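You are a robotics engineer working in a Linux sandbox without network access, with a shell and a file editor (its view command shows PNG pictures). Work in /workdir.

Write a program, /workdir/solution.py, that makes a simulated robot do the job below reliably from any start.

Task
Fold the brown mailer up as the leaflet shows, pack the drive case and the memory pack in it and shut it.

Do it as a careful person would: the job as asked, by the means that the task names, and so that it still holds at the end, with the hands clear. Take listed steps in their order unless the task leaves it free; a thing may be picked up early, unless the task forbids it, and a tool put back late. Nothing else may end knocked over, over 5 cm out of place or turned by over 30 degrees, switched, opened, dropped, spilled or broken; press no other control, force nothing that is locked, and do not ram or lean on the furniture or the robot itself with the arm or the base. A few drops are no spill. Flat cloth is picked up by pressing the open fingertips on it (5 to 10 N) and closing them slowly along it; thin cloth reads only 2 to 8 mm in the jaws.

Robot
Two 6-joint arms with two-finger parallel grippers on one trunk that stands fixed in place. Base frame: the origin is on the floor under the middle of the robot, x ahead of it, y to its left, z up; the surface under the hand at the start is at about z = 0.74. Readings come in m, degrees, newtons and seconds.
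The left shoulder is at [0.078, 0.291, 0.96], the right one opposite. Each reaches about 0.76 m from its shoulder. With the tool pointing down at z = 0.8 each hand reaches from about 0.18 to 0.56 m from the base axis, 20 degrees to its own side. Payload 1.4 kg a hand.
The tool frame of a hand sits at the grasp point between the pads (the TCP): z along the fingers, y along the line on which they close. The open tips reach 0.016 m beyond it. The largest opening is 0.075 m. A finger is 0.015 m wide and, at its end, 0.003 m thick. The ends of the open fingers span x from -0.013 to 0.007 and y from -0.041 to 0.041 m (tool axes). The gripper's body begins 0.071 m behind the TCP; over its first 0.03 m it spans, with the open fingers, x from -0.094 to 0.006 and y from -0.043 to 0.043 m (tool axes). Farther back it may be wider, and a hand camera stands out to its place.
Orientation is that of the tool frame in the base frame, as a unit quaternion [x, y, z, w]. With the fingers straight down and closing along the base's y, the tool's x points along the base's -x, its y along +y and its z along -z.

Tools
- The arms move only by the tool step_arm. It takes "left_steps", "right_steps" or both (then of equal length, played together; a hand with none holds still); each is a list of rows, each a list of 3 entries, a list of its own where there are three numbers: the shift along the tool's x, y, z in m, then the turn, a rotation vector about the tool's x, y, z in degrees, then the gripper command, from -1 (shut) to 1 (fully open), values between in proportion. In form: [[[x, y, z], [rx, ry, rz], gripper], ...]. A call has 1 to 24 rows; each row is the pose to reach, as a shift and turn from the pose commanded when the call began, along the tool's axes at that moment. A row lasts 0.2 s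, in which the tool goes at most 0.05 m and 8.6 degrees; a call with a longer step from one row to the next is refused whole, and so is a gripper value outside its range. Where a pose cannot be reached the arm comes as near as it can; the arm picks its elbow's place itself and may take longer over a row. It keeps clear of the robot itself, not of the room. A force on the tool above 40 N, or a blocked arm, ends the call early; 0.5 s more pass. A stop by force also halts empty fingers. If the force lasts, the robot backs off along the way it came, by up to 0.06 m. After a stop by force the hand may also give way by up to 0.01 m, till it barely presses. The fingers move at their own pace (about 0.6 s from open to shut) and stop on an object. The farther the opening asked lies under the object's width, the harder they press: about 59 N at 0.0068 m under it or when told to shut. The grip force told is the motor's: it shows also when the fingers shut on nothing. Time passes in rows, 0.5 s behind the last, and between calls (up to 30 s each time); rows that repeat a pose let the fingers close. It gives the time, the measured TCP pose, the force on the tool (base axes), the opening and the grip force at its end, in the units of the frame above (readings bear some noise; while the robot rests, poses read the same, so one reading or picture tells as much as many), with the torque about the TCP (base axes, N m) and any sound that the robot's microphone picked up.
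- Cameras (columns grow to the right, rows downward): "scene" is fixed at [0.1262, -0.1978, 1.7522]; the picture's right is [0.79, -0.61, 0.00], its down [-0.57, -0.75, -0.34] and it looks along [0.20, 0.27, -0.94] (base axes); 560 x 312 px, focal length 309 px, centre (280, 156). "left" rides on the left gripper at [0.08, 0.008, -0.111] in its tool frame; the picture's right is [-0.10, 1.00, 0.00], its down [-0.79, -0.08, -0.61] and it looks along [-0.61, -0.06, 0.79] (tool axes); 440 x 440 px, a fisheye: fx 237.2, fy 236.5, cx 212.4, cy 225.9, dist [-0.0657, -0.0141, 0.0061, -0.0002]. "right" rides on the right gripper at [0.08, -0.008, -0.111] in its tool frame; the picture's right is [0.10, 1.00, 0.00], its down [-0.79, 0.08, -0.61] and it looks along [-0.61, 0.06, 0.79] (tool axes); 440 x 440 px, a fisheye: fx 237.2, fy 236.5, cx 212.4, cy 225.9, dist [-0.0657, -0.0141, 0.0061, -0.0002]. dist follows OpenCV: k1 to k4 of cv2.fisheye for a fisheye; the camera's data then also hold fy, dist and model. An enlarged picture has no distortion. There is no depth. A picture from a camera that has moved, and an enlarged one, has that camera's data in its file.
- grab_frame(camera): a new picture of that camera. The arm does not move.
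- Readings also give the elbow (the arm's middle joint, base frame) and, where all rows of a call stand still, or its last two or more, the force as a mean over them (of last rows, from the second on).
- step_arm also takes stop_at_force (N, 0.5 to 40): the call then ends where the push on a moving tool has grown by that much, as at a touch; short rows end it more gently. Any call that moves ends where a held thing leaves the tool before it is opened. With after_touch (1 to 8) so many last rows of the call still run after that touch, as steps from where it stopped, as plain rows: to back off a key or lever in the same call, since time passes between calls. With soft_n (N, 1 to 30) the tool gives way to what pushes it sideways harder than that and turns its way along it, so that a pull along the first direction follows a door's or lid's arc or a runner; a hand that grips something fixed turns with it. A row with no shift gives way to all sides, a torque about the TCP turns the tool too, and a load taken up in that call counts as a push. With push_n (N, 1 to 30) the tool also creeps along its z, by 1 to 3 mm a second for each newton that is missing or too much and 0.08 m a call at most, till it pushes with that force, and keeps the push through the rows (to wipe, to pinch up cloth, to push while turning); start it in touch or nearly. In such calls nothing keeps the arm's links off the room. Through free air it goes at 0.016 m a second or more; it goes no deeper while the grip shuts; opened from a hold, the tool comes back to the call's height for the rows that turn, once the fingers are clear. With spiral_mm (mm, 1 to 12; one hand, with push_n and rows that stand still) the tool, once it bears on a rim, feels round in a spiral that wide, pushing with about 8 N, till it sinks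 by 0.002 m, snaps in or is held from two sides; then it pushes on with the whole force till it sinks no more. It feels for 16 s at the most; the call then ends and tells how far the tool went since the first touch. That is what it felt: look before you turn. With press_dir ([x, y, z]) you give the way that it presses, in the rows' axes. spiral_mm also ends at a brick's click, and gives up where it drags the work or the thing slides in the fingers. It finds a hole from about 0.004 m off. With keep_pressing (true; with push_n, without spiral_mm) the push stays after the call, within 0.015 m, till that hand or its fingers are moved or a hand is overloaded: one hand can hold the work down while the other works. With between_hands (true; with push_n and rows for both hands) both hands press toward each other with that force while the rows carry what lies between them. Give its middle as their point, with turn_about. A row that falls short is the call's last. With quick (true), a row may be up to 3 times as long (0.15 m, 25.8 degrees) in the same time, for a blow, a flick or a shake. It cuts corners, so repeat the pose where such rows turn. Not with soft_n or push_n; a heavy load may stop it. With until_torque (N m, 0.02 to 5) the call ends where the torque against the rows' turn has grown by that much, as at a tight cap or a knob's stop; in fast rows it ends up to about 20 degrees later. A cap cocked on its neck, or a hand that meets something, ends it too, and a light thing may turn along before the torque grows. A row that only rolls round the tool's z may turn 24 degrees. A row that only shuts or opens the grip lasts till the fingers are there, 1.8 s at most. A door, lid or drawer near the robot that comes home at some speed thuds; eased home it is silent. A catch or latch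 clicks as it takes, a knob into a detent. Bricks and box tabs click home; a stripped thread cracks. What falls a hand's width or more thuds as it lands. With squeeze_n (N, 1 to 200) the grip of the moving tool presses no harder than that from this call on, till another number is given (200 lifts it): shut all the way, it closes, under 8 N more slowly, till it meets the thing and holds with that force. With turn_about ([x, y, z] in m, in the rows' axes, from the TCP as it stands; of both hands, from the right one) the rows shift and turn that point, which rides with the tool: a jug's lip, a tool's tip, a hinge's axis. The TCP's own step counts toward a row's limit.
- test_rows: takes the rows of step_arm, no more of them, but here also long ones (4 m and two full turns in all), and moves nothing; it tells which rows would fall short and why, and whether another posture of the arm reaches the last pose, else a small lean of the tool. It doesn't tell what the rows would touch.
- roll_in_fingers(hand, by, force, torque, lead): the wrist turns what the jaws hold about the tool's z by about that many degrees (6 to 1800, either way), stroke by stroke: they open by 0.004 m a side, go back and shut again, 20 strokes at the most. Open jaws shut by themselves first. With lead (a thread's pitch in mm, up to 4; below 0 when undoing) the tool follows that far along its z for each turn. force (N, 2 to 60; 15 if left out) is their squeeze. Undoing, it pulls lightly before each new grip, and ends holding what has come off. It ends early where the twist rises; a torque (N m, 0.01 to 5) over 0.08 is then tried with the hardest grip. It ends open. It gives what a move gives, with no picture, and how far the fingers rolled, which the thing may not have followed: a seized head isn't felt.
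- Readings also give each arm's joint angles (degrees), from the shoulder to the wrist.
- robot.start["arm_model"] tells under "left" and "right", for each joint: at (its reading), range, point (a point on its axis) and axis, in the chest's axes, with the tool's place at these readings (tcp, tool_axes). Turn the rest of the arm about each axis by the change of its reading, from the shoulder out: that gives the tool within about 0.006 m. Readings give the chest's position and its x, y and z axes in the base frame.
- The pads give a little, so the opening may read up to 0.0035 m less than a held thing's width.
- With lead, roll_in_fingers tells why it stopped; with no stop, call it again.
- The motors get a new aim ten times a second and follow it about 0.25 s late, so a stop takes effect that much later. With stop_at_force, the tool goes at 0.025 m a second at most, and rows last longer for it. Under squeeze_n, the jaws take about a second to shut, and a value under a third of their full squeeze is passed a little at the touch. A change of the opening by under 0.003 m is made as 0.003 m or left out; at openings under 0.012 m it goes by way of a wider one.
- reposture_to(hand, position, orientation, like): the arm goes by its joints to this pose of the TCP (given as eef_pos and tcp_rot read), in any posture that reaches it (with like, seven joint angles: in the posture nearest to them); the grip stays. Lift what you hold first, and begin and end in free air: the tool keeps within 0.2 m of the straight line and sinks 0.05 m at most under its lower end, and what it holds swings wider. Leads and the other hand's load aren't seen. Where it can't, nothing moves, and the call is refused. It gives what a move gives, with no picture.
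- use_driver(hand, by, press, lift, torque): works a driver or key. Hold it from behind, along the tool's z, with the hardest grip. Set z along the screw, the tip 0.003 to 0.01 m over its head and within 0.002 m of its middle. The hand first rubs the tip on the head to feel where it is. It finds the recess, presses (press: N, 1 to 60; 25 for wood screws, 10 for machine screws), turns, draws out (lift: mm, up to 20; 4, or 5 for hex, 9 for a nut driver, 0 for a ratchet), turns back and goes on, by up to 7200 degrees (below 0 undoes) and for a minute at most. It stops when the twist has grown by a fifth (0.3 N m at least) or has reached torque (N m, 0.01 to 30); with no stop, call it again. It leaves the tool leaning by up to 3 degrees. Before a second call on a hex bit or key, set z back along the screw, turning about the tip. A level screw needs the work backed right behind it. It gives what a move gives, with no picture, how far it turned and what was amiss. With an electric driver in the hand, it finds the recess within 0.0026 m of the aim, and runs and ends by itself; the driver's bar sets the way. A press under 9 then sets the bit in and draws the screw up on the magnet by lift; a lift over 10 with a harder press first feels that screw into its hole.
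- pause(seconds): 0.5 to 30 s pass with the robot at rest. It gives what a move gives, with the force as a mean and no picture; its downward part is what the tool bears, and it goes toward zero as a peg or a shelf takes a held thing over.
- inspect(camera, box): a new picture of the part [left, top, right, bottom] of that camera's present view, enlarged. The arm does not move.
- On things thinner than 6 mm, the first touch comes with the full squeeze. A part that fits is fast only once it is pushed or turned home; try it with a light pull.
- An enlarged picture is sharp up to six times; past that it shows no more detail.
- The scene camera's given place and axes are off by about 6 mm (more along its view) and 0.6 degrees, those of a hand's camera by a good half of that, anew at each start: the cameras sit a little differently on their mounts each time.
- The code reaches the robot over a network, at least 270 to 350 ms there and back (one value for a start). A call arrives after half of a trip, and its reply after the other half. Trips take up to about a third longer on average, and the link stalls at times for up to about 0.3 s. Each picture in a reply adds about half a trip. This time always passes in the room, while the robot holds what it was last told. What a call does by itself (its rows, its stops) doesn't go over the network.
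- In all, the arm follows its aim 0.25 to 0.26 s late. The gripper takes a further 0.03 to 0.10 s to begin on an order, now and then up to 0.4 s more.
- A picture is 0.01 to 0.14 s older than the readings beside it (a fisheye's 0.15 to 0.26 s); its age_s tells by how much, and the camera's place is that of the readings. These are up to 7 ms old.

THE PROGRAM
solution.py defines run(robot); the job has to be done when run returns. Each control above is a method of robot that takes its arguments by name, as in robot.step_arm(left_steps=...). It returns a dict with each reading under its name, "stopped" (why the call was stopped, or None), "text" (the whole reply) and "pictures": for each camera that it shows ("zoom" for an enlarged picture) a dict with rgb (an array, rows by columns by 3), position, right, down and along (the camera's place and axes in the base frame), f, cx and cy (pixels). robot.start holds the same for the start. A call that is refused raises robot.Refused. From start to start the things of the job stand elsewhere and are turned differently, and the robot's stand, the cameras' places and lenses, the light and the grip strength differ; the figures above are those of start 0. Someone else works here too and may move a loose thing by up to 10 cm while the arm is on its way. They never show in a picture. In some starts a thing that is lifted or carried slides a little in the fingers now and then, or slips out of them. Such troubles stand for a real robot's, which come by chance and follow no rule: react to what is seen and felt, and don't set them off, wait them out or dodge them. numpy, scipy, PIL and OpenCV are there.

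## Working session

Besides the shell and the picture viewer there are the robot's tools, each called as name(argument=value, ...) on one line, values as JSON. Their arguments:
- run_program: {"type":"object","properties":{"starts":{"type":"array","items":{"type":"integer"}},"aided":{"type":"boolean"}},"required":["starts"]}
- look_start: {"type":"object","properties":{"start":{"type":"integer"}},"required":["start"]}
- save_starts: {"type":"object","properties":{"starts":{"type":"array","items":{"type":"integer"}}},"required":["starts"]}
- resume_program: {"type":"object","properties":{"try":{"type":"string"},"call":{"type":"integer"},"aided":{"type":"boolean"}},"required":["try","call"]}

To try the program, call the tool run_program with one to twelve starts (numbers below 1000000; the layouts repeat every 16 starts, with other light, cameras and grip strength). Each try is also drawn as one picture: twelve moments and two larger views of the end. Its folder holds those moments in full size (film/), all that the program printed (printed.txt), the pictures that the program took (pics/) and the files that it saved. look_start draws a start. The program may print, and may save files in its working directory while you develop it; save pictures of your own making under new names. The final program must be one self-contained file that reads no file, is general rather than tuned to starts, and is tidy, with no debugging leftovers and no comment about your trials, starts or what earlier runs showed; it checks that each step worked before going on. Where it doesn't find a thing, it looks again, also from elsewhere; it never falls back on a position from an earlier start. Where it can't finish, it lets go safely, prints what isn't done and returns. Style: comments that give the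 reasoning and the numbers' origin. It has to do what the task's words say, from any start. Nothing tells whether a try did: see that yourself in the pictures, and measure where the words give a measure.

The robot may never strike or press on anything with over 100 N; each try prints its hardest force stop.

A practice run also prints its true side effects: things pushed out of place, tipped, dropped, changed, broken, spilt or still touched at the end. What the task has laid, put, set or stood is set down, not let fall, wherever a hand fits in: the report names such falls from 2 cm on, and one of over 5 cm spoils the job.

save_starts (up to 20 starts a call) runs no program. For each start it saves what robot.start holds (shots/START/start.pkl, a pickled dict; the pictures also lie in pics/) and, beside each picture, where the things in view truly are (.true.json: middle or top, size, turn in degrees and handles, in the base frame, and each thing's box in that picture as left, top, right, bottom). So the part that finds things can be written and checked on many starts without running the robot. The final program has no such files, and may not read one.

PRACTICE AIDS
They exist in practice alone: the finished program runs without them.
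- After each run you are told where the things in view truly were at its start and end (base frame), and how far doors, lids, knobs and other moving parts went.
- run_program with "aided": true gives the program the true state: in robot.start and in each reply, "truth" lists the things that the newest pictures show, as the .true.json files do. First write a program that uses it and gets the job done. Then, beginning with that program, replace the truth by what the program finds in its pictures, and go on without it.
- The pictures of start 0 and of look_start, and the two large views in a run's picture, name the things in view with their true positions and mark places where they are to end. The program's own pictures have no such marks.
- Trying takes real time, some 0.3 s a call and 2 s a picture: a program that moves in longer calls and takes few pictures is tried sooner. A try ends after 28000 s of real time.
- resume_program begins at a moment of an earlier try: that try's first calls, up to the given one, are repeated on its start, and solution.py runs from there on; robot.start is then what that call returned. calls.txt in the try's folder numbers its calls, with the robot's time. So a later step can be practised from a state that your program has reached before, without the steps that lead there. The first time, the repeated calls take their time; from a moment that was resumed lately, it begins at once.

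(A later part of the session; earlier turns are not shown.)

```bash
    """The robot at the mailer. Figures are for the left side (1) and mirrored for the right (-1)."""

    def __init__(self, rig, box, table, items):
        self.rig, self.box, self.table, self.items = rig, box, table, items
        self.arm = {1: rig.left, -1: rig.right}
        self.holder = self.in_hand = None

    def way(self, side, v):
        """A direction given in the mailer's frame, in the base frame."""
        return self.box.frame[:3, :3] @ np.multiply(v, (1, side, 1))

    def things(self, but=None):
        """Points on all that the hands must keep off."""
        return np.concatenate([self.box.points(), self.table.points] + [
            item.points() for item in self.items if item.place is not None and item is not but])

    def reach(self, side, T, grip=None):
        """The way to T through free air."""
        arm = self.arm[side]
        arm.grip = arm.grip if grip is None else grip
        return free_way(self.rig, arm, T, self.things())

    def go(self, side, T, grip=None):
        self.rig.move({self.arm[side]: self.reach(side, T, grip) + [T]})

    def stand_by(self, side):
        """Go beside the mailer, out of the other hand's way and with the camera on the work."""
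        self.go(side, self.box.hand(side, (0, 240, 110), -60, 20, -90))

    def rise(self, side, by):
        arm = self.arm[side]
        self.rig.move({arm: [(arm.goal, arm.load / 2), arm.goal] + stroke(arm.goal, shifted(arm.goal, by * Z), 20)})

    def come_down(self, side, T, force, grip):
        """Bring the fingertips down to T from above and press there."""
        over = shifted(T, 30 * Z)
        self.rig.move({self.arm[side]: self.reach(side, over, grip) + [over] + stroke(over, T, 7)
                       + [(T, -f * Z) for f in steps(0, force, 6)]})

    def hold_floor(self, side, spot, heading, lean, toward, force):
        self.come_down(side, self.box.hand(side, (*spot, THICK), heading, lean, toward), force, SHUT)

    def press(self, side, force):
        arm = self.arm[side]
        self.rig.move({arm: [(arm.goal, (arm.load[2] - force) / 2 * Z), (arm.goal, -force * Z)]})

    def dwell(self, seconds):
        """Hold still: a crease takes its set, 0.6 of the angle held, within a few seconds."""
        self.rig.take(self.rig.robot.pause(seconds=seconds))

    def look(self, expected=None):
        """Measure where the mailer is, and the folds named in `expected`, which gives their likely angles."""
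        rig, box = self.rig, self.box
        self.track()
        box.fold.update(expected or {})
        views = [rig.overview(box.points())] + [rig.look(arm) for arm in rig.arms]
        fit_mailer(box, views, list(expected or {}))
        if self.holder:
            self.in_hand = inv(self.holder.loaded_pose()) @ box.frame

    def pinched(self, side, what):
        """Check that the shut hand has one thickness of card in it."""
        require(0.8 < self.arm[side].opening < 5, f"the fingers missed {what}")

    def hold(self, side):
        """From now on the mailer goes with this hand, which is shut on it."""
        arm = self.arm[side]
        arm.goal = arm.loaded_pose()
        self.holder, self.in_hand = arm, inv(arm.goal) @ self.box.frame

    def track(self):
        """Take the mailer's place from the hand that holds it."""
        if self.holder:
            T = self.holder.loaded_pose()
            F, grip = T @ self.in_hand, inv(self.in_hand)[:3, 3]
            yaw = np.arctan2(F[1, 0] - F[0, 1], F[0, 0] + F[1, 1]) / DEG
            self.box.place = np.r_[(T[:3, 3] - rot(Z, yaw) @ grip)[:2], yaw]

    def carry(self, place):
        """Slide the held mailer to `place`."""
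        self.rig.move({self.holder: [F @ inv(self.in_hand)
                                     for F in stroke(self.box.frame, on_table(*place), 10, 3)]})
        self.track()

    def let_go(self, side, by):
        """Take the load off, or the hand would jump; then open and draw back along the fingers."""
        arm = self.arm[side]
        self.rig.move({arm: [(arm.goal, arm.load / 2), arm.goal] + [(arm.goal, NO_LOAD, grip_for(24))] * 3
                       + stroke(arm.goal, arm.goal @ pose(-by * Z), 15)})
        if self.holder is arm:
            self.holder = None

    def tipped(self, corner, sideways, forward):
        """The motion that tips the lying mailer up about a corner: left side and lid go up."""
        M, R = self.box.frame, rot(-Y, forward) @ rot(X, sideways)
        return M @ pose(corner - R @ corner, R) @ inv(M)

    def against(self, T, force):
        """The holding hand's waypoint that takes up a force of the other hand's tips at T."""
        arm, level = self.holder, force * (1, 1, 0)
        lever = (apply(T, TIP * Z) - apply(arm.goal, TIP * Z)) / 1000
        return arm.goal, np.r_[arm.load[2] * Z - 0.7 * level, -0.7 * cross(lever, level) * Z]

    def push(self, arm, path):
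        """Move through (pose, force, grip) waypoints while the holding hand braces."""
        paths = {arm: path}
        if self.holder:
            paths[self.holder] = [self.against(T, force) for T, force, _ in path]
        self.rig.move(paths)
        self.track()


E
cat > 72_walls.py <<'E'
# ------------------------------------------------------------------ front and back wall

class Walls(Work):
    """Leaflet, step 2.

    Flat card offers nothing to take hold of. So one pad first bends a side up by its edge; the
    hand tips the blank by that side, and a finger of the other hand goes under the lid.
    """
    RIDGE = 160.0                           # where a side's inner wall bends away from the outer one
    PAD = np.array([0, 38.1, TIP])          # the end of a pad of the open hand
    MIDDLE = pose((50, 0, 0))               # the middle of the flat blank

    def flat_place(self):
        """Where to lay the blank: its front wall on the table, its flap clear of the leaflet."""
        def room(x):
            F = on_table(x, 0, -15)
            return min(self.table.at(self.table.inside, apply(F, (-80, 45, 0)))[0] - 22,
                       self.table.at(self.table.leaflet, apply(F, RIM[0])).min() - 15, 10) - 0.05 * abs(x - 380)

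        return np.array([max(range(325, 465, 5), key=room), 0, -15.])

    def drag_frames(self, goal):
        """The blank's frames on its way to `goal`; it has come to its place before it has turned."""
        A, B = self.box.frame @ self.MIDDLE, on_table(*goal) @ self.MIDDLE
        mm, deg = apart(A, B)
        n = int(max(mm / 8, 1) * max(1, deg / 50) + deg / 3)
        return [pose(blend(A, B, min(1, f * max(1, deg / 50)))[:3, 3], blend(A, B, f)[:3, :3]) @ inv(self.MIDDLE)
                for f in np.linspace(0, 1, n + 1)]

    def drag(self, goal):
        """Slide the blank toward `goal` under a fingertip of each hand, by 50 degrees at most."""
        frames = [F for F in self.drag_frames(goal) if apart(F, self.box.frame)[1] < 51]
        across = frames[len(frames) // 2][1, :3]        # the base's y, halfway, in the blank's axes
        paths = {}
        for side, arm in self.arm.items():
            tips = [apply(F @ self.MIDDLE, 85 * side * across + THICK * Z) for F in frames]
            poses = [hand(tip, -20 * side, 20, -45 * side) for tip in tips]
            over, end = shifted(poses[0], 30 * Z), poses[-1]
            self.go(side, over, SHUT)
            path = [(T, 3 * unit(b - a + 1e-9) - 6 * Z) for T, a, b in zip(poses[1:], tips, tips[1:])]
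            paths[arm] = (stroke(over, poses[0], 7) + [(poses[0], -6 * Z)] * 2 + path
                          + [path[-1], (end, -3 * Z), end] + stroke(end, shifted(end, 80 * Z), 20))
        self.rig.move(paths)
        self.box.place = place_of(frames[-1])

    def lay_out(self):
        goal = self.flat_place()
        for _ in range(7):
            mm, deg = apart(self.box.frame, on_table(*goal))
            if mm < 9 and deg < 3.5:
                return
            self.drag(goal)
            self.look()
        raise Failed("the flat mailer could not be slid into place")

    def open_side(self, side, push=7.0, top=90):
        """Bend a flat side's inner wall up by the friction of one pad on its edge."""
        rig, arm = self.rig, self.arm[side]

        def at(deg, extra=0.0):
            v, z = polar(59.8 + extra, deg)
            return self.box.hand(side, (0, self.RIDGE + v, z), 0, 5, -90, self.PAD)

        def load(deg, radial, lift):
            return self.way(side, rot(X, deg) @ (0, -radial, lift))

        self.come_down(side, at(0, 7), 2.5, OPEN)
        path = [(T, -2.5 * Z) for T in stroke(arm.goal, at(0), 3)]
        path += [(at(0), load(0, f, -2.5)) for f in steps(0, push, 1.5)]
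        path += [(at(a), load(a, push, min(2, 0.5 + a / 15))) for a in steps(0, top, 5)]
        rig.move({arm: path})
        note(self, arm, 'top', self.PAD)  # dbg
        # Go back with the card as it springs, so that the pad does not slip off under load.
        back = top - 45
        path = [(at(a), load(a, push, 0)) for a in steps(top, back, 9)]
        path += [(at(back), load(back, f, 0)) for f in steps(push, 0, 2.5)]
        rig.move({arm: path + [at(back, e) for e in (8, 20, 35)]})

    def pinch_side(self, side, depth=32, lean=42):
        """Take a side's bent-up inner wall by its faces."""
        box = self.box
        bent = box.fold["top", side] + box.fold["inner", side]
        v, z = polar(62 - depth, max(bent, 90 - lean))
        T = box.hand(side, (0, self.RIDGE + v, z + 1), 0, lean, -90)
        before = shifted(T, self.way(side, (0, *polar(depth + 15, bent))) + (polar(62 - depth, bent)[1] - z) * Z)
        self.rig.move({self.arm[side]: self.reach(side, before, grip_for(26)) + stroke(before, T, 10)
                       + [(T, NO_LOAD, SHUT)] * 5})
        self.pinched(side, "the side wall")

    def lid_finger(self, deg, r, hinge=54):
        """The right hand's shut fingers behind the lid, which stands at `deg` to the table."""
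        u, z = polar(r, deg)
        du, dz = polar(7, deg - 90)
        toward, lean = np.interp(deg, (0, 100), (-75, -98)), np.interp(deg, (60, 110), (78, 60))
        return self.box.hand(-1, (hinge + u + du, 47, z + dz), toward + 90, lean, toward)

    def get_under_lid(self):
        """Tip the blank by its left side, and let it down again on the right hand's fingers."""
        rig, left, right = self.rig, self.rig.left, self.rig.right
        flat = left.goal
        high = self.tipped(np.array([-48, -220, 0]), 9.5, 15) @ flat
        rested = self.tipped(np.array([-115, 0, 0]), 0, 10) @ flat
        under = self.lid_finger(11, 289, -54)
        beside = shifted(under, self.way(-1, (0, 50, 0)))
        self.go(-1, shifted(beside, self.way(-1, (0, 30, 50))), SHUT)
        rig.move({left: stroke(flat, high, 12)})
        rig.move({right: stroke(right.goal, beside, 20) + stroke(beside, under, 12)})
        rig.move({left: stroke(high, rested, 8)})
        self.let_go(1, 45)
        self.rise(1, 50)

    def crease_front(self, top=80):
        """Hold the front wall down and raise all the rest, which breaks the front crease."""
        rig, left, right = self.rig, self.rig.left, self.rig.right
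        self.hold_floor(1, (-80, 45), -88, 28, -55, 16)
        rig.move({right: [self.lid_finger(a, 289, -54) for a in steps(10, top, 4)]})
        self.dwell(4)
        note(self, right, top)  # dbg
        rig.move({right: [self.lid_finger(a, 289, -54) for a in steps(top, 12, 6)]})
        # The wall springs up under the finger, which goes with it and then off its edge.
        T = left.goal
        path = [(T, -f * Z) for f in (11, 7, 4)]
        for a in steps(0, 45, 7):
            u, z = polar(26, a)
            path.append((shifted(T, self.way(1, (26 - u, 0, z))), -3 * (1 - a / 45) * Z))
        rig.move({left: path + stroke(path[-1][0], shifted(path[-1][0], self.way(1, (10, 0, 50))), 15)})

    def crease_back(self, top=65):
        """Hold the floor down and raise the lid, which breaks the back crease."""
        rig, right = self.rig, self.rig.right
        self.hold_floor(1, (-10, 0), -90, 25, -80, 16)
        rig.move({right: [self.lid_finger(a, 181) for a in steps(19, top, 4)]})
        self.dwell(3)
        note(self, right, top)  # dbg
        rig.move({right: [self.lid_finger(a, 181) for a in steps(top, top - 42, 6)]})
        rig.move({right: stroke(right.goal, shifted(right.goal, self.way(-1, (15, 75, 0))), 15)})

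    def slide_to(self, x):
        """Draw the mailer along under the left hand's finger, which is on its floor."""
        left, shift = self.rig.left, (x - self.box.place[0]) * X
        end = shifted(left.goal, shift)
        self.rig.move({left: [(left.goal, -6 * Z)] + [(T, 3 * np.sign(shift) - 6 * Z)
                                                      for T in stroke(left.goal, end, 8) + [end]]})
        self.box.place[0] = x

    def force_on(self, arm, T, way, first, most, travel):
        """Press harder along `way` till the fingertips have got `travel` mm on; then ease off."""
        start, force = arm.tip(), first
        while force < most and (arm.tip() - start) @ way < travel:
            force += 1
            self.rig.move({arm: [(T, force * way)] * 2})
        note(self, arm, f'force {force} {(arm.tip() - start) @ way:.1f}')  # dbg
        self.rig.move({arm: [(T, (force - 1) * way)]})
        return force - 1

    def front_finger(self, deg, r=47):
        """The left hand's shut fingers against the outside of the front wall."""
        u, z = polar(r, deg)
        du, dz = polar(3, deg - 90)
        return self.box.hand(1, (-54 - u - du, 55, z + dz), -90, 35, np.interp(deg, (50, 110), (-50, -85)))

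    def overfold_front(self, extra):
        """Fold the front wall till its ears meet the sides, at 138 degrees, and `extra` degrees on."""
        rig, left = self.rig, self.rig.left
        now, top = self.box.fold["front"], 138

        def push(a, f):
            return self.front_finger(a), self.way(1, rot(Y, a) @ (0, 0, f))

        start = max(now - 24, 14)
        before = shifted(self.front_finger(start), self.way(1, (-22, 5, 0)))
        rig.move({left: self.reach(1, before, SHUT) + stroke(before, self.front_finger(start), 8)})
        rig.move({left: [push(a, min(4.5, (a - now + 12) / 10)) for a in steps(start, top, 7)]
                  + [push(top, f) for f in (5.5, 6.5, 6.5)]})
        note(self, left, top)  # dbg
        force = self.force_on(left, *push(top, 1), 6.5, 18, extra * 47 * DEG)
        self.dwell(8)
        note(self, left, 'dwelt')  # dbg
        rig.move({left: [push(top, f) for f in steps(force, 3, 3)] + [push(a, 0) for a in steps(top, 62, 10)]})
        self.rise(1, 30)

    def back_finger(self, deg):
        return self.lid_finger(deg, np.interp(deg, (90, 135), (181, 70)))

    def overfold_back(self, extra):
        """The same for the back wall; the finger slides down the lid, whose own crease must not give."""
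        rig, right = self.rig, self.rig.right
        now, top = min(self.box.fold["back"], 85), 138

        def push(a, f):
            return self.back_finger(a), self.way(1, rot(-Y, a * 1.1) @ (0, 0, f))

        first = self.back_finger(now - 9)
        beside = shifted(first, self.way(-1, (0, 70, 0)))
        rig.move({right: self.reach(-1, beside, SHUT) + stroke(beside, first, 15)})
        rig.move({right: [push(a, np.interp(a, (now, 90, 135), (0, 1.3, 3.3)))
                          for a in (*steps(now - 9, 90, 5), *steps(90, top, 3))] + [push(top, 4.5)] * 2})
        note(self, right, top)  # dbg
        force = self.force_on(right, *push(top, 1), 4.5, 14, extra * 70 * DEG)
        self.dwell(8)
        note(self, right, 'dwelt')  # dbg
        rig.move({right: [push(top, f) for f in steps(force, 1, 3)] + [push(a, 0) for a in steps(top, 72, 5)]})
        rig.move({right: stroke(right.goal, shifted(right.goal, self.way(-1, (10, 110, 0))), 20)})

    def run(self):
        box = self.box
        self.lay_out()
        self.stand_by(1)
        self.hold_floor(-1, (0, 15), -20, 20, -80, 20)
        self.look()
        self.open_side(1)
        box.fold["top", 1] = 6
        self.look({("inner", 1): 27})
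        require(box.fold["inner", 1] > 12, "the side did not come up")
        self.pinch_side(1)
        self.rise(-1, 60)
        self.get_under_lid()
        box.pivot = -115
        self.look({"floor": 10, ("inner", 1): 27})
        require(box.fold["floor"] > 5, "the finger did not get under the lid")
        self.crease_front()
        box.pivot = -54
        self.look({"floor": 12, "front": 40})
        require(box.fold["front"] > 18, "the front crease did not give")
        self.crease_back()
        box.fold.update(floor=0, back=30)
        self.stand_by(-1)
        self.slide_to(max(400, min(box.place[0], 425)))
        self.rise(1, 70)
        self.go(1, box.hand(1, (-90, 140, 100), -80, 30, -70))
        self.look({"front": 32, "back": 28})
        require(box.fold["back"] > 15, "the back crease did not give")
        keep(self, 'creased')  # dbg
        self.hold_floor(-1, (20, 15), -30, 30, -90, 24)
        self.overfold_front(9)
        self.look({"front": 86, ("front ear", 1): -10, ("front ear", -1): -10})
        self.rise(-1, 30)
        self.go(-1, box.hand(-1, (60, 190, 130), 0, 50, -90))
        self.hold_floor(1, (0, 145), 0, 32, -73, 24)
        self.look({"back": 28})
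        self.overfold_back(9)
        self.rise(1, 70)
        self.look({"front": 86, "back": 86, ("back ear", 1): -10, ("back ear", -1): -10})
        require(min(box.fold["front"], box.fold["back"]) > 80, "a wall does not stand")


E
python3 - <<'E'
s=open('10_geom.py').read()
s=s.replace('''def wrap(''','''def place_of(F):
    return np.r_[F[:2, 3], np.degrees(np.arctan2(F[1, 0] - F[0, 1], F[0, 0] + F[1, 1]))]


def wrap(''')
open('10_geom.py','w').write(s)
s=open('70_work.py').read()
s=s.replace('''            F, grip = T @ self.in_hand, inv(self.in_hand)[:3, 3]
            yaw = np.arctan2(F[1, 0] - F[0, 1], F[0, 0] + F[1, 1]) / DEG
''','''            yaw, grip = place_of(T @ self.in_hand)[2], inv(self.in_hand)[:3, 3]
''')
open('70_work.py','w').write(s)
E
cat > 74_sides.py <<'E'
# ------------------------------------------------------------------ ears and side walls

class Sides(Work):
    """Leaflet, steps 3 to 5, first on the left and then on the right."""

    def pinch_front(self, side):
        """Take the standing front wall from above; that holds the mailer and keeps the wall up."""
        T = self.box.hand(side, (-54.5, 57, 40), -90, 31, -90)
        over = T @ pose(-60 * Z)
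        self.rig.move({self.arm[side]: self.reach(side, over, grip_for(56)) + [over] + stroke(over, T, 12)
                       + [(T, NO_LOAD, SHUT)] * 6})
        self.pinched(side, "the front wall")

    def ear_finger(self, wall, side, deg, clear=0.0):
        """Shut fingers against the outside of an ear that is folded by `deg`."""
        ear, along = (wall + " ear", side), np.interp(deg, (85, 125), (126, 133))
        spot = (-82 if wall == "front" else 69, side * along, -4 - clear)
        at = apply(self.box.panel_poses({ear: deg}, np.eye(4))[ear], spot) * (1, side, 1)
        if wall == "front":
            return self.box.hand(side, at, -85, 46, -80)
        return self.box.hand(side, at, np.interp(deg, (0, 118, 146), (-12, 32, 46)), 50,
                             np.interp(deg, (0, 118, 146), (-100, -56, -42)))

    def fold_ear(self, wall, side, top):
        rig, arm = self.rig, self.arm[side]
        now = self.box.fold[wall + " ear", side]

        def push(deg):
            T, ahead = (self.ear_finger(wall, side, deg, c) for c in (0, -1))
            return T, 1.6 * (ahead - T)[:3, 3]

        first = self.ear_finger(wall, side, now, 14)
        before = shifted(first, self.way(side, (0, 45, 35)))
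        rig.move({arm: self.reach(side, before, SHUT) + stroke(before, first, 15)})
        rig.move({arm: [push(a) for a in steps(now, top, 8)] + [push(top)]})
        self.dwell(5)
        note(self, arm, 'dwelt')  # dbg
        path = [self.ear_finger(wall, side, a) for a in steps(top, 75, 12)]
        rig.move({arm: path + stroke(path[-1], shifted(path[-1], self.way(side, (0, 65, 55))), 20)})

    def nudge_lid(self, side):
        """Push the lid upright by a wing, so that the back wall stands as steep as it can."""
        beside, behind, ahead = (self.box.hand(side, (u, v, 122), 0, 55, -90)
                                 for u, v in ((105, 165), (105, 108), (48, 108)))
        back = blend(ahead, behind, 0.6)
        self.rig.move({self.arm[side]: self.reach(side, beside, SHUT) + stroke(beside, behind, 20)
                       + stroke(behind, ahead, 8) + stroke(ahead, back, 6) + stroke(back, beside, 20)})

    def side_hand(self, side, v, z, opening, lean):
        """Fingers across a side wall, the end of the outer one's pad at (v, z)."""
        T = self.box.hand(side, (-22, v, z), 0, lean, -90, (0, opening / 2, TIP))
        tip = apply(T, (0, side * opening / 2, TIP))
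        R = rot(self.way(1, -Y), np.interp(v, (105, 145), (18, 0)))     # keeps the motor off the lid
        return pose(tip - R @ tip, R) @ T

    def side_rows(self, side, rows):
        """Waypoints from rows of (v, z, opening, lean, push along v, push along z)."""
        return [(self.side_hand(side, *row[:4]), self.way(side, (0, *row[4:])), grip_for(row[2]))
                for row in rows]

    def get_under_side(self, side):
        """Slide the shut fingers along the table till they are under the outer wall."""
        first = self.side_hand(side, 238, 6, 0, 50)
        over = shifted(first, 60 * Z)
        self.rig.move({self.arm[side]: self.reach(side, over, SHUT) + stroke(over, first, 15) + self.side_rows(
            side, [(v, 6, 0, 50, np.interp(v, (150, 180), (-2, 0)), 0) for v in steps(238, 150, 11)])})

    def raise_side(self, side):
        """Push the outer wall upright."""
        rows = []
        for a in steps(8, 92, 7):
            (v, z), (dv, dz) = polar(53, a), polar(1, a + 90)
            rows.append((93 + v - 4 * dv, 1.4 + z - 4 * dz, 0, 53, 2.5 * dv, 2.5 * dz))
        self.rig.move({self.arm[side]: self.side_rows(side, rows)})
        self.dwell(3)

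    def roll_side(self, side):
        """One finger rolls the inner wall over the ears and down while the other keeps the outer up."""
        rig, arm = self.rig, self.arm[side]

        def by_inner(v, z, opening, lean, *push):
            dv, dz = polar(opening, -lean)
            return (v + dv, z + dz, opening, lean, *push)

        rig.move({arm: self.side_rows(side, [by_inner(96, z, opening, 55, -2, 1.3) for z, opening in (
            (60, 6), (68, 14), (75, 20), (81, 25), (86, 29), (86, 29))])})
        over = []
        for a in steps(84, 215, 8):     # close to the ridge, so that both of its creases give
            (v, z), lean = polar(23, a), np.interp(a, (140, 215), (55, 0))
            opening = 29 if a < 150 else (0.5 - v) / np.cos(lean * DEG)
            dv, dz = polar(np.interp(a, (84, 110), (3, 6.5)), a + 90)
            over.append(by_inner(93 + v, 62.6 + z, opening, lean, min(dv, -1), dz))
        for i in range(0, len(over), 4):
            rig.move({arm: self.side_rows(side, over[i:i + 4])})
            note(self, arm, i, (0, -side * arm.opening / 2, TIP))  # dbg
        deep = self.side_hand(side, 95, 17, 32, 0)
        rig.move({arm: [(T, NO_LOAD, grip_for(32)) for T in stroke(arm.goal, deep, 6)]})
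        note(self, arm, 'deep', (0, side * arm.opening / 2, TIP))  # dbg
        rig.move({arm: [(self.side_hand(side, 95, 17, g, 0), NO_LOAD, SHUT) for g in (24, 15, 9, 9, 9)]})
        note(self, arm, f'shut {arm.opening}')  # dbg
        require(7 < arm.opening < 10.5, "the side wall did not close round the ears")   # three layers

    def click_tabs(self, side):
        """Push the inner wall down in a loosened grip, and rock it till its tabs find their slots."""
        rig, arm, heard = self.rig, self.arm[side], self.rig.clicks

        def rocked(deg, torque, force):
            T = self.side_hand(side, 95 + 0.8 * deg, 17, 9 + 0.8 * deg, -deg)
            return T, np.r_[-force * Z, torque * side * self.way(1, X)]

        rig.move({arm: [rocked(0, 0, f) for f in (0, 0, 5, 10, 15, 20)]}, squeeze_n=18)
        for deg, torque in ((1, 0.5), (2, 0.9), (4, 1.0), (6, 1.0), (9, 1.0)):
            rig.move({arm: [rocked(deg, torque, 20)] * 2})
            note(self, arm, deg)  # dbg
            if rig.clicks > heard:
                break
        rig.move({arm: [rocked(0, torque * f, 20 * f) for f in (0.7, 0.4, 0, 0)]})
        rig.move({arm: [arm.goal] * 2}, squeeze_n=200)
        return rig.clicks > heard

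    def ears(self, side):
        for wall, top in (("back", 146), ("front", 134)):
            self.fold_ear(wall, side, top)
            self.look({(wall + " ear", side): 83, "back": 86})

    def close(self, side):
        heard = self.rig.clicks
        self.raise_side(side)
        self.look({("outer", side): 90, ("inner", side): 20})
        self.roll_side(side)
        self.click_tabs(side)
        require(self.rig.clicks > heard, "the tabs did not click")
        self.box.fold.update({("outer", side): 90, ("top", side): 81, ("inner", side): 99})

    def run(self):
        rig, left = self.rig, self.rig.left
        self.stand_by(1)
        self.pinch_front(-1)
        self.look({"front": 90})
        self.hold(-1)
        self.carry(BENCH)
        self.press(-1, 14)
        self.look({"front": 90, "back": 86, ("back ear", 1): -10, ("front ear", 1): -10})
        self.ears(1)
        self.nudge_lid(1)
        self.look({"back": 86, ("inner", 1): 27})
        keep(self, 'ears')  # dbg
        self.get_under_side(1)
        self.close(1)
        self.let_go(-1, 70)
        self.look({"front": 90, "back": 90})
        self.hold(1)
        self.carry(BENCH)
        self.press(1, 10)
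        self.look({("back ear", -1): -10, ("front ear", -1): -10})
        keep(self, 'left')  # dbg
        self.ears(-1)
        # The right side lies flat, so the mailer is tipped to let the finger under it.
        flat = left.goal
        high = self.tipped(np.array([0, 94, 0]), -12, 0) @ flat
        rig.move({left: [flat] + stroke(flat, high, 12, 3)})
        self.get_under_side(-1)
        rig.move({left: stroke(high, flat, 12, 2)})
        self.press(1, 12)
        self.look({("outer", -1): 8})
        self.close(-1)
        self.let_go(1, 70)
        self.look()
        self.hold(-1)
        self.carry(BENCH)
        self.let_go(-1, 70)


E
cat > 77_pack.py <<'E'
# ------------------------------------------------------------------ the things to pack

class Packing(Work):
    """Finds the two items, moves them out of the way of the folding, and lays them in the mailer."""
    LEAN = 30       # with the fingers leaning this much along an item, the hand clears the open lid
    SQUEEZE = 20    # N: ample for things of this size, and light enough for a carton

    def search(self, item, views=()):
        """Find the item anywhere on the table; where the views do not show it, the hands look round."""
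        rig, table = self.rig, self.table
        for side, y in ((0, 0), (1, 300), (-1, 300), (1, 60), (-1, 60)):
            if side:
                self.go(side, hand((420, side * y, 990), -30 * side), OPEN)
                views = [rig.look(self.arm[side])]
                self.stand_by(side)
            place, score = item.find(views or [rig.overview()], table.plan, table.top & (table.leaflet > 10))
            print('search', item.name, place, round(score, 2))  # dbg
            if score > 0.6:
                item.place = place
                return
        raise Failed(f"the {item.name} was not found")

    def grasp(self, item, place, leans):
        """The best way to take the item when it lies at `place`: (side, hand in the item's frame)."""
        things, options = cKDTree(self.things(item)), []
        side = 1 if place[1] > 0 else -1
        arm = self.arm[side]
        for lean in leans:
            for turn in (0, 180):
                grasp = pose(R=rot(Z, turn)) @ hand(Z, 0, lean)
                T = on_table(*place) @ grasp
                room = min(things.query(hand_points(T, item.size[1] + 16))[0].min(), gap_to_stand(T) - 5)
                if room > 1 and max(arm.angles_for(shifted(T, z * Z), arm.home)[1] for z in (0, 60)) < 1:
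                    options.append((min(room, 20) - abs(wrap(place[2] + turn + 15 * side)) / 10, side, grasp))
            if options:
                return max(options, key=lambda option: option[0])[1:]

    def pick(self, item, leans):
        """Take the item across its middle, after a last look from right above it."""
        rig = self.rig
        for _ in range(6):
            found = self.grasp(item, item.place, leans)
            require(found, f"no hand gets at the {item.name}")
            side, grasp = found
            arm, was = self.arm[side], item.place
            self.go(side, shifted(on_table(*was) @ grasp, 55 * Z), OPEN)
            place, score = item.find([rig.look(arm)], Plan(was[:2], (170, 170), 2.0))
            print('over', item.name, place, round(score, 2), item_error(self, item, place))  # dbg
            if score < 0.6:
                self.stand_by(side)
                self.search(item)
                continue
            item.place = np.r_[place[:2], was[2] + wrap(place[2] - was[2], 180)]
            if np.abs(item.place - was).max() < 10:
                break
        T = on_table(*item.place) @ grasp
        near = shifted(T, 25 * Z)
        rig.move({arm: stroke(arm.goal, near, 12) + stroke(near, T, 7)})
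        rig.settle(arm)
        for _ in range(4):      # a light grip shuts slowly
            before = arm.opening
            rig.move({arm: [(T, NO_LOAD, SHUT)] * 5}, squeeze_n=self.SQUEEZE)
            if before - arm.opening < 0.5:
                break
        note(self, arm, f'{item.name} {arm.opening}')  # dbg
        rig.carrying = True
        self.holds(side, item)
        return side, grasp

    def holds(self, side, item):
        if abs(self.arm[side].opening - item.size[1]) > 4:
            raise Slipped(f"the {item.name} is not in the fingers")

    def set_down(self, side, item, T):
        """Lower the item till it bears on what is under it, let go and rise clear of it."""
        rig, arm = self.rig, self.arm[side]
        rig.move({arm: stroke(arm.goal, T, 5) + [(T, -1.5 * Z)] * 2})
        note(self, arm, 'down')  # dbg
        rig.carrying, loose = False, grip_for(item.size[1] + 7)
        rig.move({arm: [(T, NO_LOAD, loose)] * 4 + stroke(T, shifted(T, 24 * Z), 8)}, squeeze_n=200)

    def shift(self, item, taken):
        """Put the item on the nearest free spot of the table outside the cells `taken`."""
        table, plan = self.table, self.table.plan
        for other in self.items:
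            if other is not item:
                taken = taken | plan.cover([other.outline], on_table(*other.place))
        room = np.minimum(np.minimum(plan.distance(taken), table.leaflet - 30) - item.size[0] / 2, table.inside - 35)
        cost = np.linalg.norm(plan.xy - item.place[:2], axis=2) + 25 * np.maximum(15 - room, 0)
        cost[plan.xy[..., 1] * item.place[1] < 0] = np.inf
        spots = plan.xy[::3, ::3].reshape(-1, 2)[cost[::3, ::3].argsort(None)[:40]]
        places = (np.r_[xy, -turn * np.sign(xy[1])] for xy in spots for turn in (10, 70))
        place = next((p for p in places if self.grasp(item, p, [self.LEAN])), None)
        require(place is not None, f"there is no room to put the {item.name} aside")
        print('shift', item.name, item.place, place)  # dbg
        side, grasp = self.pick(item, (self.LEAN, 15, 0))
        arm = self.arm[side]
        if grasp[0, 0] > 0:     # taken the other way round
            place[2] += 180
        T, held = on_table(*place) @ grasp, apply(inv(arm.goal), item.points())
        self.rig.move({arm: stroke(arm.goal, shifted(arm.goal, 15 * Z), 8)})
        self.rig.move({arm: free_way(self.rig, arm, shifted(T, 15 * Z), self.things(item), held, 10)})
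        self.holds(side, item)
        self.set_down(side, item, T)
        item.place = place
        self.stand_by(side)

    def clear_away(self, frames):
        """Move the items off where the blank, on its way through `frames`, and low hands will come."""
        plan = self.table.plan
        taken = plan.cover([rectangle(130, 340, -330, -100)], frames[-1])       # the hand under the lid
        taken |= plan.cover([rectangle(-90, 80, -225, 225), rectangle(-40, 20, -275, 275)], on_table(*BENCH))
        for F in frames:
            taken |= plan.cover(BLANK, F)
        for item in self.items:
            if self.table.at(plan.distance(taken), item.points()).min() < 12:
                self.shift(item, taken)

    def put(self, item, u, v, turn, roll):
        """Carry the item to the mailer's side, over the wall and down to (u, v) on its floor."""
        rig, box = self.rig, self.box
        side, _ = self.pick(item, [self.LEAN])
        arm = self.arm[side]

        def at(*spot):
            return box.frame @ pose(spot, rot(-Y, roll) @ rot(Z, -turn * side)) @ hand(Z, 0, self.LEAN)

        held = apply(inv(arm.goal), item.points())
        rig.move({arm: stroke(arm.goal, shifted(arm.goal, 18 * Z), 9)})
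        path = free_way(rig, arm, at(-20, 190 * side, 18), self.things(item), held, 12)
        for spot, speed in (((-20, 185 * side, 80), 24), ((u - 10, 0.6 * v, 80), 24), ((u, 0.6 * v, 70), 10),
                            ((u, 0.6 * v, 32), 14), ((u, v, 28), 6)):
            path += stroke(path[-1], at(*spot), speed)
        rig.move({arm: path})
        rig.settle(arm)
        note(self, arm, 'over'); rig.look(arm)  # dbg
        self.holds(side, item)
        self.set_down(side, item, at(u, v, THICK + item.size[1] / 2 * roll * DEG))
        item.place = place_of(box.frame @ pose((u, v, 0), rot(Z, turn)))
        return side

    def run(self):
        """The memory pack goes crosswise to one end, the drive case lengthwise to the other."""
        rig, box = self.rig, self.box
        memory, drive = self.items
        for side in self.arm:
            self.stand_by(side)
        self.look({"lid": 0})
        end = 1 if memory.place[1] > 0 else -1
        side = self.put(memory, 0, 30 * end, 0, 0)

        # The open fingers have no room nearer to the wall, so they shut and push the pack on.
        def finger(v, z):
            return box.hand(end, (0, v, z), 0, self.LEAN)

        arm = self.arm[side]
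        rig.move({arm: [(finger(-4, 34), NO_LOAD, SHUT)] * 4 + stroke(finger(-4, 34), finger(-4, 10), 8)
                  + stroke(finger(-4, 10), finger(32, 10), 5)})
        rig.settle(arm)
        rig.move({arm: [finger(20, 10)] + stroke(finger(20, 10), shifted(finger(20, 90), self.way(1, -25 * X)), 20)})
        self.stand_by(side)
        self.look()
        in_box(self)  # dbg
        side = self.put(drive, 4, -25 * end, 90, 8)
        arm = self.arm[side]
        rig.move({arm: stroke(arm.goal, arm.goal @ pose(-70 * Z), 20)})
        self.look()
        in_box(self)  # dbg


E
cat > 78_lid.py <<'E'
# ------------------------------------------------------------------ the lid

class Lid(Work):
    """Leaflet, steps 6 and 7.

    The lid has no catch: it stays shut because the flap springs against the front wall. So the
    flap is never folded by more than it takes to get it in, and the wings just to a right angle.
    """
    UPRIGHT = Mailer((0, 0, 0)).panel_poses({"back": 90}, np.eye(4))["lid"]
    # The way in, with the fingertips astride lid and flap: their angles, the opening, the hand's
    # roll, and the force downward and toward the lid that the two creases then take.
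    ROOF = np.array([(16, 52, 64, 0, 0, 0), (19, 68, 64, -4, 1.4, 0), (23, 90, 62, -8, 2.5, 0.8),
                     (25, 108, 58, -10, 3.2, 1.5), (27, 117, 51, -10, 3.5, 1.3), (34, 117, 48.5, 0, 3.2, 0),
                     (45, 117, 47, 13, 2.4, 0), (56, 117, 47, 20, 2.1, 0), (66, 115, 48, 26, 2.1, 0)])

    def on_lid(self, T):
        """Carry a pose given for the upright lid along to where the lid leans."""
        return self.box.panel_poses()["lid"] @ inv(self.box.frame @ self.UPRIGHT) @ T

    def pinch_lid(self, side):
        """Take the upright lid by one wing, with the fingertips reaching past the wing's crease."""
        T = self.on_lid(self.box.hand(side, (54, 66, 98), -90, 70, -90))
        before = shifted(T, self.way(side, (0, 85, 20)))
        self.rig.move({self.arm[side]: self.reach(side, before, grip_for(44)) + stroke(before, T, 15)
                       + [(T, NO_LOAD, SHUT)] * 6})
        self.pinched(side, "the lid")

    def bend(self, arm, at, first, last, force, most, lead=20):
        """Push a panel round its crease; at(angle) gives the pose, the way to push and the grip.

        The arm is as soft as the card, so the command stays just ahead of the angle that the
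        hand has truly reached, and the force grows as long as the hand trails.
        """
        reached = aim = first
        for _ in range(int(abs(last - first) / lead) + 12):
            goal = min(last, max(aim, reached + lead))
            self.push(arm, [(T, force * way, grip) for T, way, grip in map(at, steps(aim, goal, 8))])
            aim = goal
            tips, way = [apply(at(a)[0], TIP * Z) for a in (aim, aim - 10)], at(aim - 5)[1]
            lag = (tips[0] - apply(arm.loaded_pose(), TIP * Z)) @ way
            reached = aim - 10 * lag / ((tips[0] - tips[1]) @ way)
            if (aim == last and reached > last - 4) or (force >= most and (aim == last or aim - reached > lead)):
                break
            force = np.clip(force + min(0.25 * lag, 1.2), 1, most)
        note(self, arm, f'bent {aim:.0f} {reached:.0f} F{force:.1f}')  # dbg

    def steer(self, arm, legs, most=3):
        """Go through lists of (pose, force, grip); between them, add the force that was missing."""
        extra = np.zeros(3)
        for leg in legs:
            self.rig.move({arm: [(T, force + extra, grip) for T, force, grip in leg]})
            lag = apply(arm.goal, TIP * Z) - apply(arm.loaded_pose(), TIP * Z)
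            extra = np.clip(extra + 0.2 * lag, -most, most)
            note(self, arm, f'{lag}')  # dbg

    def straddle(self, panel, ahead, past, opening):
        """An open hand at a wing or the flap; its near pad ends `ahead` of the lid, `past` the crease."""
        if panel == "flap":
            side, at, lean, roll = 1, (54 - ahead, 18, 167 - past), 36, np.interp(past, (-35, 0), (14, 0))
        else:
            side, at, lean, roll = panel[1], (54 - ahead, 82 - past, 106), np.interp(past, (-20, 35), (62, 80)), 0
        return self.on_lid(self.box.hand(side, at, -90, lean, -90, (0, -opening / 2, TIP), roll))

    def crack_at(self, panel, deg, final=32, clear=0.0):
        """Pose, way to push and grip; from 125 degrees on, the hand goes straight in, 1 mm a degree."""
        arc = min(deg, 125)
        (out, ahead), (back, behind) = polar(41, arc), polar(1, arc - 90)
        off = clear + np.interp(deg, (0, 90, 125), (6, 3, 1.4))
        past, ahead = deg - arc - out - off * back, ahead + off * behind
        ahead = np.interp(deg, (125, 150), (ahead, final - 1.4))
        opening = np.interp(deg, (100, 125, 150), (56, 42, final))
        T = self.straddle(panel, ahead, past, opening)
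        way = self.straddle(panel, ahead - behind * (deg < 125), past + back, opening) - T
        return T, unit(way[:3, 3]), grip_for(opening)

    def crack(self, side, panel, last, force, most, final=32):
        """Bring the open hand to a wing or the flap and fold it with the far pad."""
        arm = self.arm[side]
        first, _, grip = self.crack_at(panel, 0, final, 16)
        before = first @ pose(-25 * Z)
        self.rig.move({arm: self.reach(side, before, grip) + stroke(before, first, 15)
                       + [first, self.crack_at(panel, 0, final, 6)[0]]})
        self.bend(arm, lambda a: self.crack_at(panel, a, final), 0, last, force, most)

    def fold_wing(self, side, final=31):
        """Fold a wing till it and the lid fit between jaws `final` mm apart; it springs back to square."""
        arm, wing = self.arm[side], ("wing", side)
        self.crack(side, wing, 150, 3, 8, final)
        self.push(arm, [(arm.goal, NO_LOAD, arm.grip)] * 2)
        self.dwell(6)
        note(self, arm, f'dwelt {arm.opening}')  # dbg
        self.push(arm, [(self.straddle(wing, *row), NO_LOAD, grip_for(row[2])) for row in (
            (final, 48, final + 2), (45, 48, 52), *((60, past, 70) for past in (46, 40, 20, 0, -25, -50)))])

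    def fold_flap(self):
        self.crack(1, "flap", 110, 6, 10)
        self.dwell(4)
        note(self, self.rig.left, 'dwelt')  # dbg
        rows = [(self.crack_at("flap", a), np.interp(a, (70, 100), (0, 2))) for a in steps(110, 45, 9)]
        self.push(self.rig.left, [(T, force * way, grip) for (T, way, grip), force in rows])

    def flap_hand(self, lid, flap):
        """The left hand on the faces of the flap."""
        upright = Mailer(self.box.place).panel_poses({"back": 90})["flap"]
        T = self.box.hand(1, (54, 25, 182), -90, 45, -90)
        return self.box.panel_poses({"lid": lid, "flap": flap})["flap"] @ inv(upright) @ T

    def pinch_flap(self):
        T = self.flap_hand(0, 44)
        before = T @ pose(-70 * Z)
        self.rig.move({self.rig.left: self.reach(1, before, grip_for(50)) + [before] + stroke(before, T, 15)
                       + [(T, NO_LOAD, SHUT)] * 6})
        self.pinched(1, "the flap")

    def hold_ridge(self, side, force):
        """Press on a side wall's outer edge, which finds its way between the slightly open tips."""
        rig, arm = self.rig, self.arm[side]
        T = self.box.hand(side, (20, 95, 58.5), 0, 45, -90, (0, 4, TIP))
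        before = T @ pose(-30 * Z)
        rig.move({arm: self.reach(side, before, grip_for(8)) + stroke(before, T @ pose(-10 * Z), 7)})
        rig.settle(arm)
        rig.move({arm: stroke(arm.goal, T, 4) + [(T, self.way(side, (0, -1, -f))) for f in steps(0, force, 3)]})

    def lean_lid(self):
        """Draw the lid forward by the flap, so that it stays leaning, and let go."""
        left = self.rig.left

        def lean(a, force):
            P = self.box.panel_poses({"lid": a})["lid"]
            along = min(7, force / np.tan(max(a, 1) * DEG))     # with this the load is downward only
            return self.flap_hand(a, np.interp(a, (20, 38), (46, 35))), force * P[:3, 2] - along * P[:3, 0], SHUT

        stops = (0, 12, 22, 30, 38, 38)
        self.steer(left, [[lean(a, min(2.4, 0.5 + a / 6)) for a in steps(p, q, 3)] for p, q in zip(stops, stops[1:])])
        self.dwell(6)
        T = lean(22, 0)[0]
        self.rig.move({left: [lean(a, (a - 22) / 8) for a in steps(38, 22, 3)]
                       + [(T, NO_LOAD, grip_for(g)) for g in (12, 24, 36, 36)] + stroke(T, T @ pose(-55 * Z), 15)})

    def roof_row(self, k, above=0.0):
        """The waypoint at row k of ROOF; the near fingertip is 42 mm down the flap."""
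        lid, flap, opening, roll, down, back = (np.interp(k, range(len(self.ROOF)), c) for c in self.ROOF.T)
        at = apply(self.box.panel_poses({"lid": lid, "flap": flap})["flap"], (219.5 + 42, 15, 0))
        R = self.box.hand(1, 0 * Z, -90, 36, -90, roll=roll)[:3, :3]
        return pose(at + above * Z - R @ (0, -opening / 2, TIP), R), self.way(1, (back, 0, -down)), grip_for(opening)

    def tuck_flap(self):
        """Bring the lid down with the flap bent under it, till the flap is inside the front wall."""
        first = self.roof_row(0, 30)
        self.rig.move({self.rig.left: self.reach(1, first[0], first[2]) + [first]
                       + [self.roof_row(0, h) for h in steps(30, 0, 7)]})
        self.steer(self.rig.left, [[self.roof_row(k) for k in steps(row, row + 1, 0.25)]
                                   for row in range(len(self.ROOF) - 1)])

    def lid_hand(self, deg, opening=68, roll=-7):
        """The left hand's far pad on the lid: its pose, the way to push and the grip."""
        lid = self.box.panel_poses({"lid": deg})["lid"]
        R = self.box.hand(1, 0 * Z, -90, 36, -90, roll=roll)[:3, :3]
        return pose(apply(lid, (181.5, 18, 0)) - R @ (0, opening / 2, TIP), R), lid[:3, 2], grip_for(opening)

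    def press_shut(self):
        """Take the near finger off the flap and push the lid home with the far one."""
        rig, left = self.rig, self.rig.left
        rows = [self.lid_hand(67, 48, roll) for roll in steps(26, 0, 6)]
        rows += [self.lid_hand(68, g, (48 - g) / 3) for g in steps(48, 68, 4)]
        rig.move({left: [(T, -3.5 * Z, grip) for T, _, grip in rows]})
        self.bend(left, self.lid_hand, 68, 92, 4, 10, 10)
        rig.move({left: [(left.goal, -8 * Z)]})
        self.dwell(8)
        note(self, left, 'dwelt')  # dbg
        rig.move({left: [(left.goal, -3 * Z), left.goal] + stroke(left.goal, shifted(left.goal, 70 * Z), 8)})

    def run(self):
        rig, box, right = self.rig, self.box, self.rig.right
        self.go(1, box.hand(1, (0, 200, 110), -60, 40, -90))
        self.pinch_lid(-1)
        self.look({"lid": 0})
        self.hold(-1)
        self.press(-1, 5)
        self.fold_wing(1)
        self.look({"lid": 0, ("wing", 1): 87})
        self.fold_flap()
        self.look({"lid": 0, "flap": 66})
        self.pinch_flap()
        T, self.holder = right.goal, None
        rig.move({right: [T, T] + [(T, NO_LOAD, grip_for(20))] * 3
                  + stroke(T, shifted(T, self.way(-1, (0, 90, 20))), 20)})
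        self.look({"lid": 0, "flap": 46, ("wing", 1): 87})
        self.hold(1)
        self.press(1, 7)
        self.fold_wing(-1)
        self.look({"lid": 0, "flap": 46, ("wing", -1): 87})
        self.holder = None
        self.hold_ridge(-1, 18)
        self.lean_lid()
        self.look({"lid": 20, "flap": 54, ("wing", 1): 87, ("wing", -1): 87})
        self.tuck_flap()
        self.look({"lid": 66, "flap": 115})
        require(box.fold["lid"] > 58 and box.fold["flap"] > 95, "the flap did not go in")
        self.press_shut()
        self.look({"lid": 90, "flap": 90})
        self.rise(-1, 40)
        for side in self.arm:
            self.stand_by(side)
        self.dwell(10)
        self.look({"lid": 90, "flap": 90})


E
cat > 80_run.py <<'E'
def run(robot):
    rig = Rig(robot)
    box, table, views = survey(rig)
    items = [Item("memory pack", (84, 44, 17), True), Item("drive case", (104, 38, 16), False)]
    walls, sides, packing, lid = (part(rig, box, table, items) for part in (Walls, Sides, Packing, Lid))
    surveyed(walls, views)  # dbg
    for item in items:
        packing.search(item, views)
    print('flat', walls.flat_place())  # dbg
    packing.clear_away(walls.drag_frames(walls.flat_place()))
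    for part in (walls, sides, packing, lid):
        keep(part, type(part).__name__)  # dbg
        part.run()
E
cat > ../devutil.py <<'E'
# ---- development helpers
import pickle, base64, sys, zlib
np.set_printoptions(precision=1,suppress=True,linewidth=200)
def tname(k):
    if isinstance(k,tuple): return 'brown mailer '+('left ' if k[1]>0 else 'right ')+{'outer':'outer wall','top':'wall top','inner':'inner wall','wing':'lid wing'}.get(k[0],k[0])
    return 'brown mailer '+{'front':'front wall','back':'back wall','flap':'tuck flap'}.get(k,k)
def short(k): return (k[0].replace('front ear','fe').replace('back ear','be')+('L' if k[1]>0 else 'R')) if isinstance(k,tuple) else k
def truth_of(r): return {t['name']:t for t in r.get('truth',[])}
class D: G=None; T={}; fresh={}; seen={}; n=0; t=0; calls=0
def saw(r):
    T=truth_of(r); D.T.update(T); D.fresh.update(T); D.t=r.get('t',D.t)
def changes(T):
    new=[k for k in PANELS if tname(k) in T and abs(T[tname(k)]['now']-D.seen.get(k,0))>1.9]
    D.seen.update({k:T[tname(k)]['now'] for k in new})
    return ' '.join(f"{short(k)}={D.seen[k]:.0f}" for k in new)
def true_frame(T):
    m=T.get('brown mailer')
    if not m: return None
    A=[(0,0)];B=[m['centre'][:2]]
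    for k,p in (('front',(-54,0)),('back',(54,0)),(('outer',1),(0,93)),(('outer',-1),(0,-93))):
        if tname(k) in T: A.append(p);B.append(T[tname(k)]['pivot'][:2])
    A=np.array(A,float);B=np.array(B)*1000; a=A-A.mean(0);b=B-B.mean(0); y0=(m['yaw']+90)*DEG
    yaw=np.degrees(np.arctan2((a[:,0]*b[:,1]-a[:,1]*b[:,0]).sum()+8000*np.sin(y0),(a*b).sum()+8000*np.cos(y0)))
    return on_table(*(B.mean(0)-rot(Z,yaw)[:2,:2]@A.mean(0)),yaw)
def true_state(T):
    F=true_frame(T)
    if F is None or D.G is None: return None,{}
    return place_of(D.G@F),{'floor':T['brown mailer']['tilt'],**{k:T[tname(k)]['now'] for k in PANELS if tname(k) in T}}
def packed(views): return [dict(lens={**v.lens,'rgb':cv2.imencode('.png',v.rgb)[1]},camera=v.camera,open=np.packbits(v.open)) for v in views]
def unpacked(vs):
    out=[]
    for d in vs:
        v=View({**d['lens'],'rgb':cv2.imdecode(d['lens']['rgb'],1)},d['camera']); v.open=np.unpackbits(d['open'])[:v.open.size].reshape(v.open.shape)>0; out.append(v)
    return out
def surveyed(w,views):
    F=true_frame(D.T)
    if F is not None: D.G=w.box.frame@inv(F); print('G',w.box.place-place_of(F))
    pickle.dump(dict(views=packed(views),place=w.box.place,truth=D.T,G=D.G),open('survey.pkl','wb')); D.fresh={}
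def keep(w,name):
    print(f'--- {name} t={D.t:.0f} call {D.calls}')
    t=w.table
    d=dict(arms=[a.__dict__ for a in w.rig.arms],fix=w.rig.scene_fix,lens={**w.rig.scene.lens,'rgb':None},box=w.box.__dict__,items=[i.__dict__ for i in w.items],G=D.G,
           top=np.packbits(t.top),leaf=np.packbits(t.leaflet==0),points=np.float32(t.points),holder=w.holder and w.holder.side,in_hand=w.in_hand)
    open(name+'.pkl','wb').write(zlib.compress(pickle.dumps(d)))
def restore(robot,blob,cls):
    d=pickle.loads(zlib.decompress(base64.b64decode(blob)))
    def new(c,x): o=c.__new__(c); o.__dict__.update(x); return o
    rig=new(Rig,dict(robot=robot,arms=[new(Arm,x) for x in d['arms']],clicks=0,carrying=False,scene_fix=d['fix'],scene=View({**d['lens'],'rgb':np.zeros((312,560,3),np.uint8)})))
    rig.left,rig.right=rig.arms; D.G=d['G']
    if robot: rig.take(robot.start)
    p=Plan(); un=lambda b:np.unpackbits(b)[:p.shape[0]*p.shape[1]].reshape(p.shape)>0
    table=new(Table,dict(plan=p,top=un(d['top']),inside=p.distance(~un(d['top'])),leaflet=p.distance(un(d['leaf'])),points=d['points']))
    w=cls(rig,new(Mailer,d['box']),table,[new(Item,x) for x in d['items']])
    w.holder,w.in_hand=d['holder'] and w.arm[d['holder']],d['in_hand']
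    return w
def other(w,cls): return cls(w.rig,w.box,w.table,w.items)
def note(w,arm,label,pt=(0,0,TIP)):
    print('  ',label,apply(inv(w.box.frame),apply(arm.loaded_pose(),pt)),np.round(w.box.frame[:3,:3].T@arm.force),changes(truth_of(w.rig.reply)))
def true_item(name):
    t=D.T.get(name)
    if t and D.G is not None: return place_of(D.G@on_table(t['centre'][0]*1000,t['centre'][1]*1000,t['yaw']))
def item_error(w,item,place):
    p=true_item(item.name)
    if p is not None: return np.r_[(place-p)[:2],wrap(place[2]-p[2],180)]
def in_box(w):
    for it in w.items:
        p=true_item(it.name)
        if p is not None: print('  in box',it.name,place_of(inv(D.G@true_frame(D.T))@on_table(*p)),D.T[it.name]['centre'][2],D.T[it.name]['tilt'])
USE_TRUTH=False
fit_really=globals().get('fit_mailer')
def fit_mailer(box,views,folds,*a,**k):
    D.n+=1; place,fold=true_state(D.fresh); was=box.place.copy(); f=sys._getframe(2)
    label=f"{type(f.f_locals.get('self')).__name__}.{f.f_code.co_name}+{f.f_lineno-f.f_code.co_firstlineno}"
    pickle.dump(dict(views=packed(views),box=box.__dict__,folds=folds,place=place,fold=fold,label=label,truth=D.fresh,G=D.G),open(f'look{D.n:02d}.pkl','wb'))
    out=fit_really(box,views,folds,*a,**k) if fit_really else None
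    seen=' '.join(f"{short(k)}:{box.fold[k]:.0f}"+(f"({box.fold[k]-fold[k]:+.0f})" if k in fold else '') for k in folds)
    print(f'L{D.n}',label,box.place,'' if place is None else f'err {box.place-place}',seen,'|',changes(D.fresh))
    if USE_TRUTH and place is not None:
        box.place=place; box.fold.update({k:v for k,v in fold.items() if k!='floor' or k in folds})
    D.fresh={}
    return out
class Counted:
    def __init__(s,r): s.r=r; s.start=r.start; s.Refused=r.Refused
    def __getattr__(s,n):
        def call(**k):
            D.calls+=1; r=getattr(s.r,n)(**k); D.t=r.get('t',D.t); return r
        return call
run_really=run
def run(robot):
    try: run_really(Counted(robot))
    except Failed as e:
        import traceback; print('FAILED',e,[f.name for f in traceback.extract_tb(e.__traceback__)][2:-1])
E
cd /workdir; echo 'USE_TRUTH=True' > dev/x1.py; dev/build.sh dev/x1.py; wc solution.py; sed -n 1,12p runs/073_start3/calls.txt
```

```text
  2101  12966 101953 solution.py
1 3.0 s step_arm
2 6.6 s step_arm
3 7.0 s grab_frame
4 10.0 s step_arm
5 10.4 s grab_frame
6 14.8 s step_arm
7 15.2 s grab_frame
8 18.0 s step_arm
9 18.4 s grab_frame
10 22.5 s step_arm
11 22.9 s grab_frame
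12 25.3 s step_arm
```

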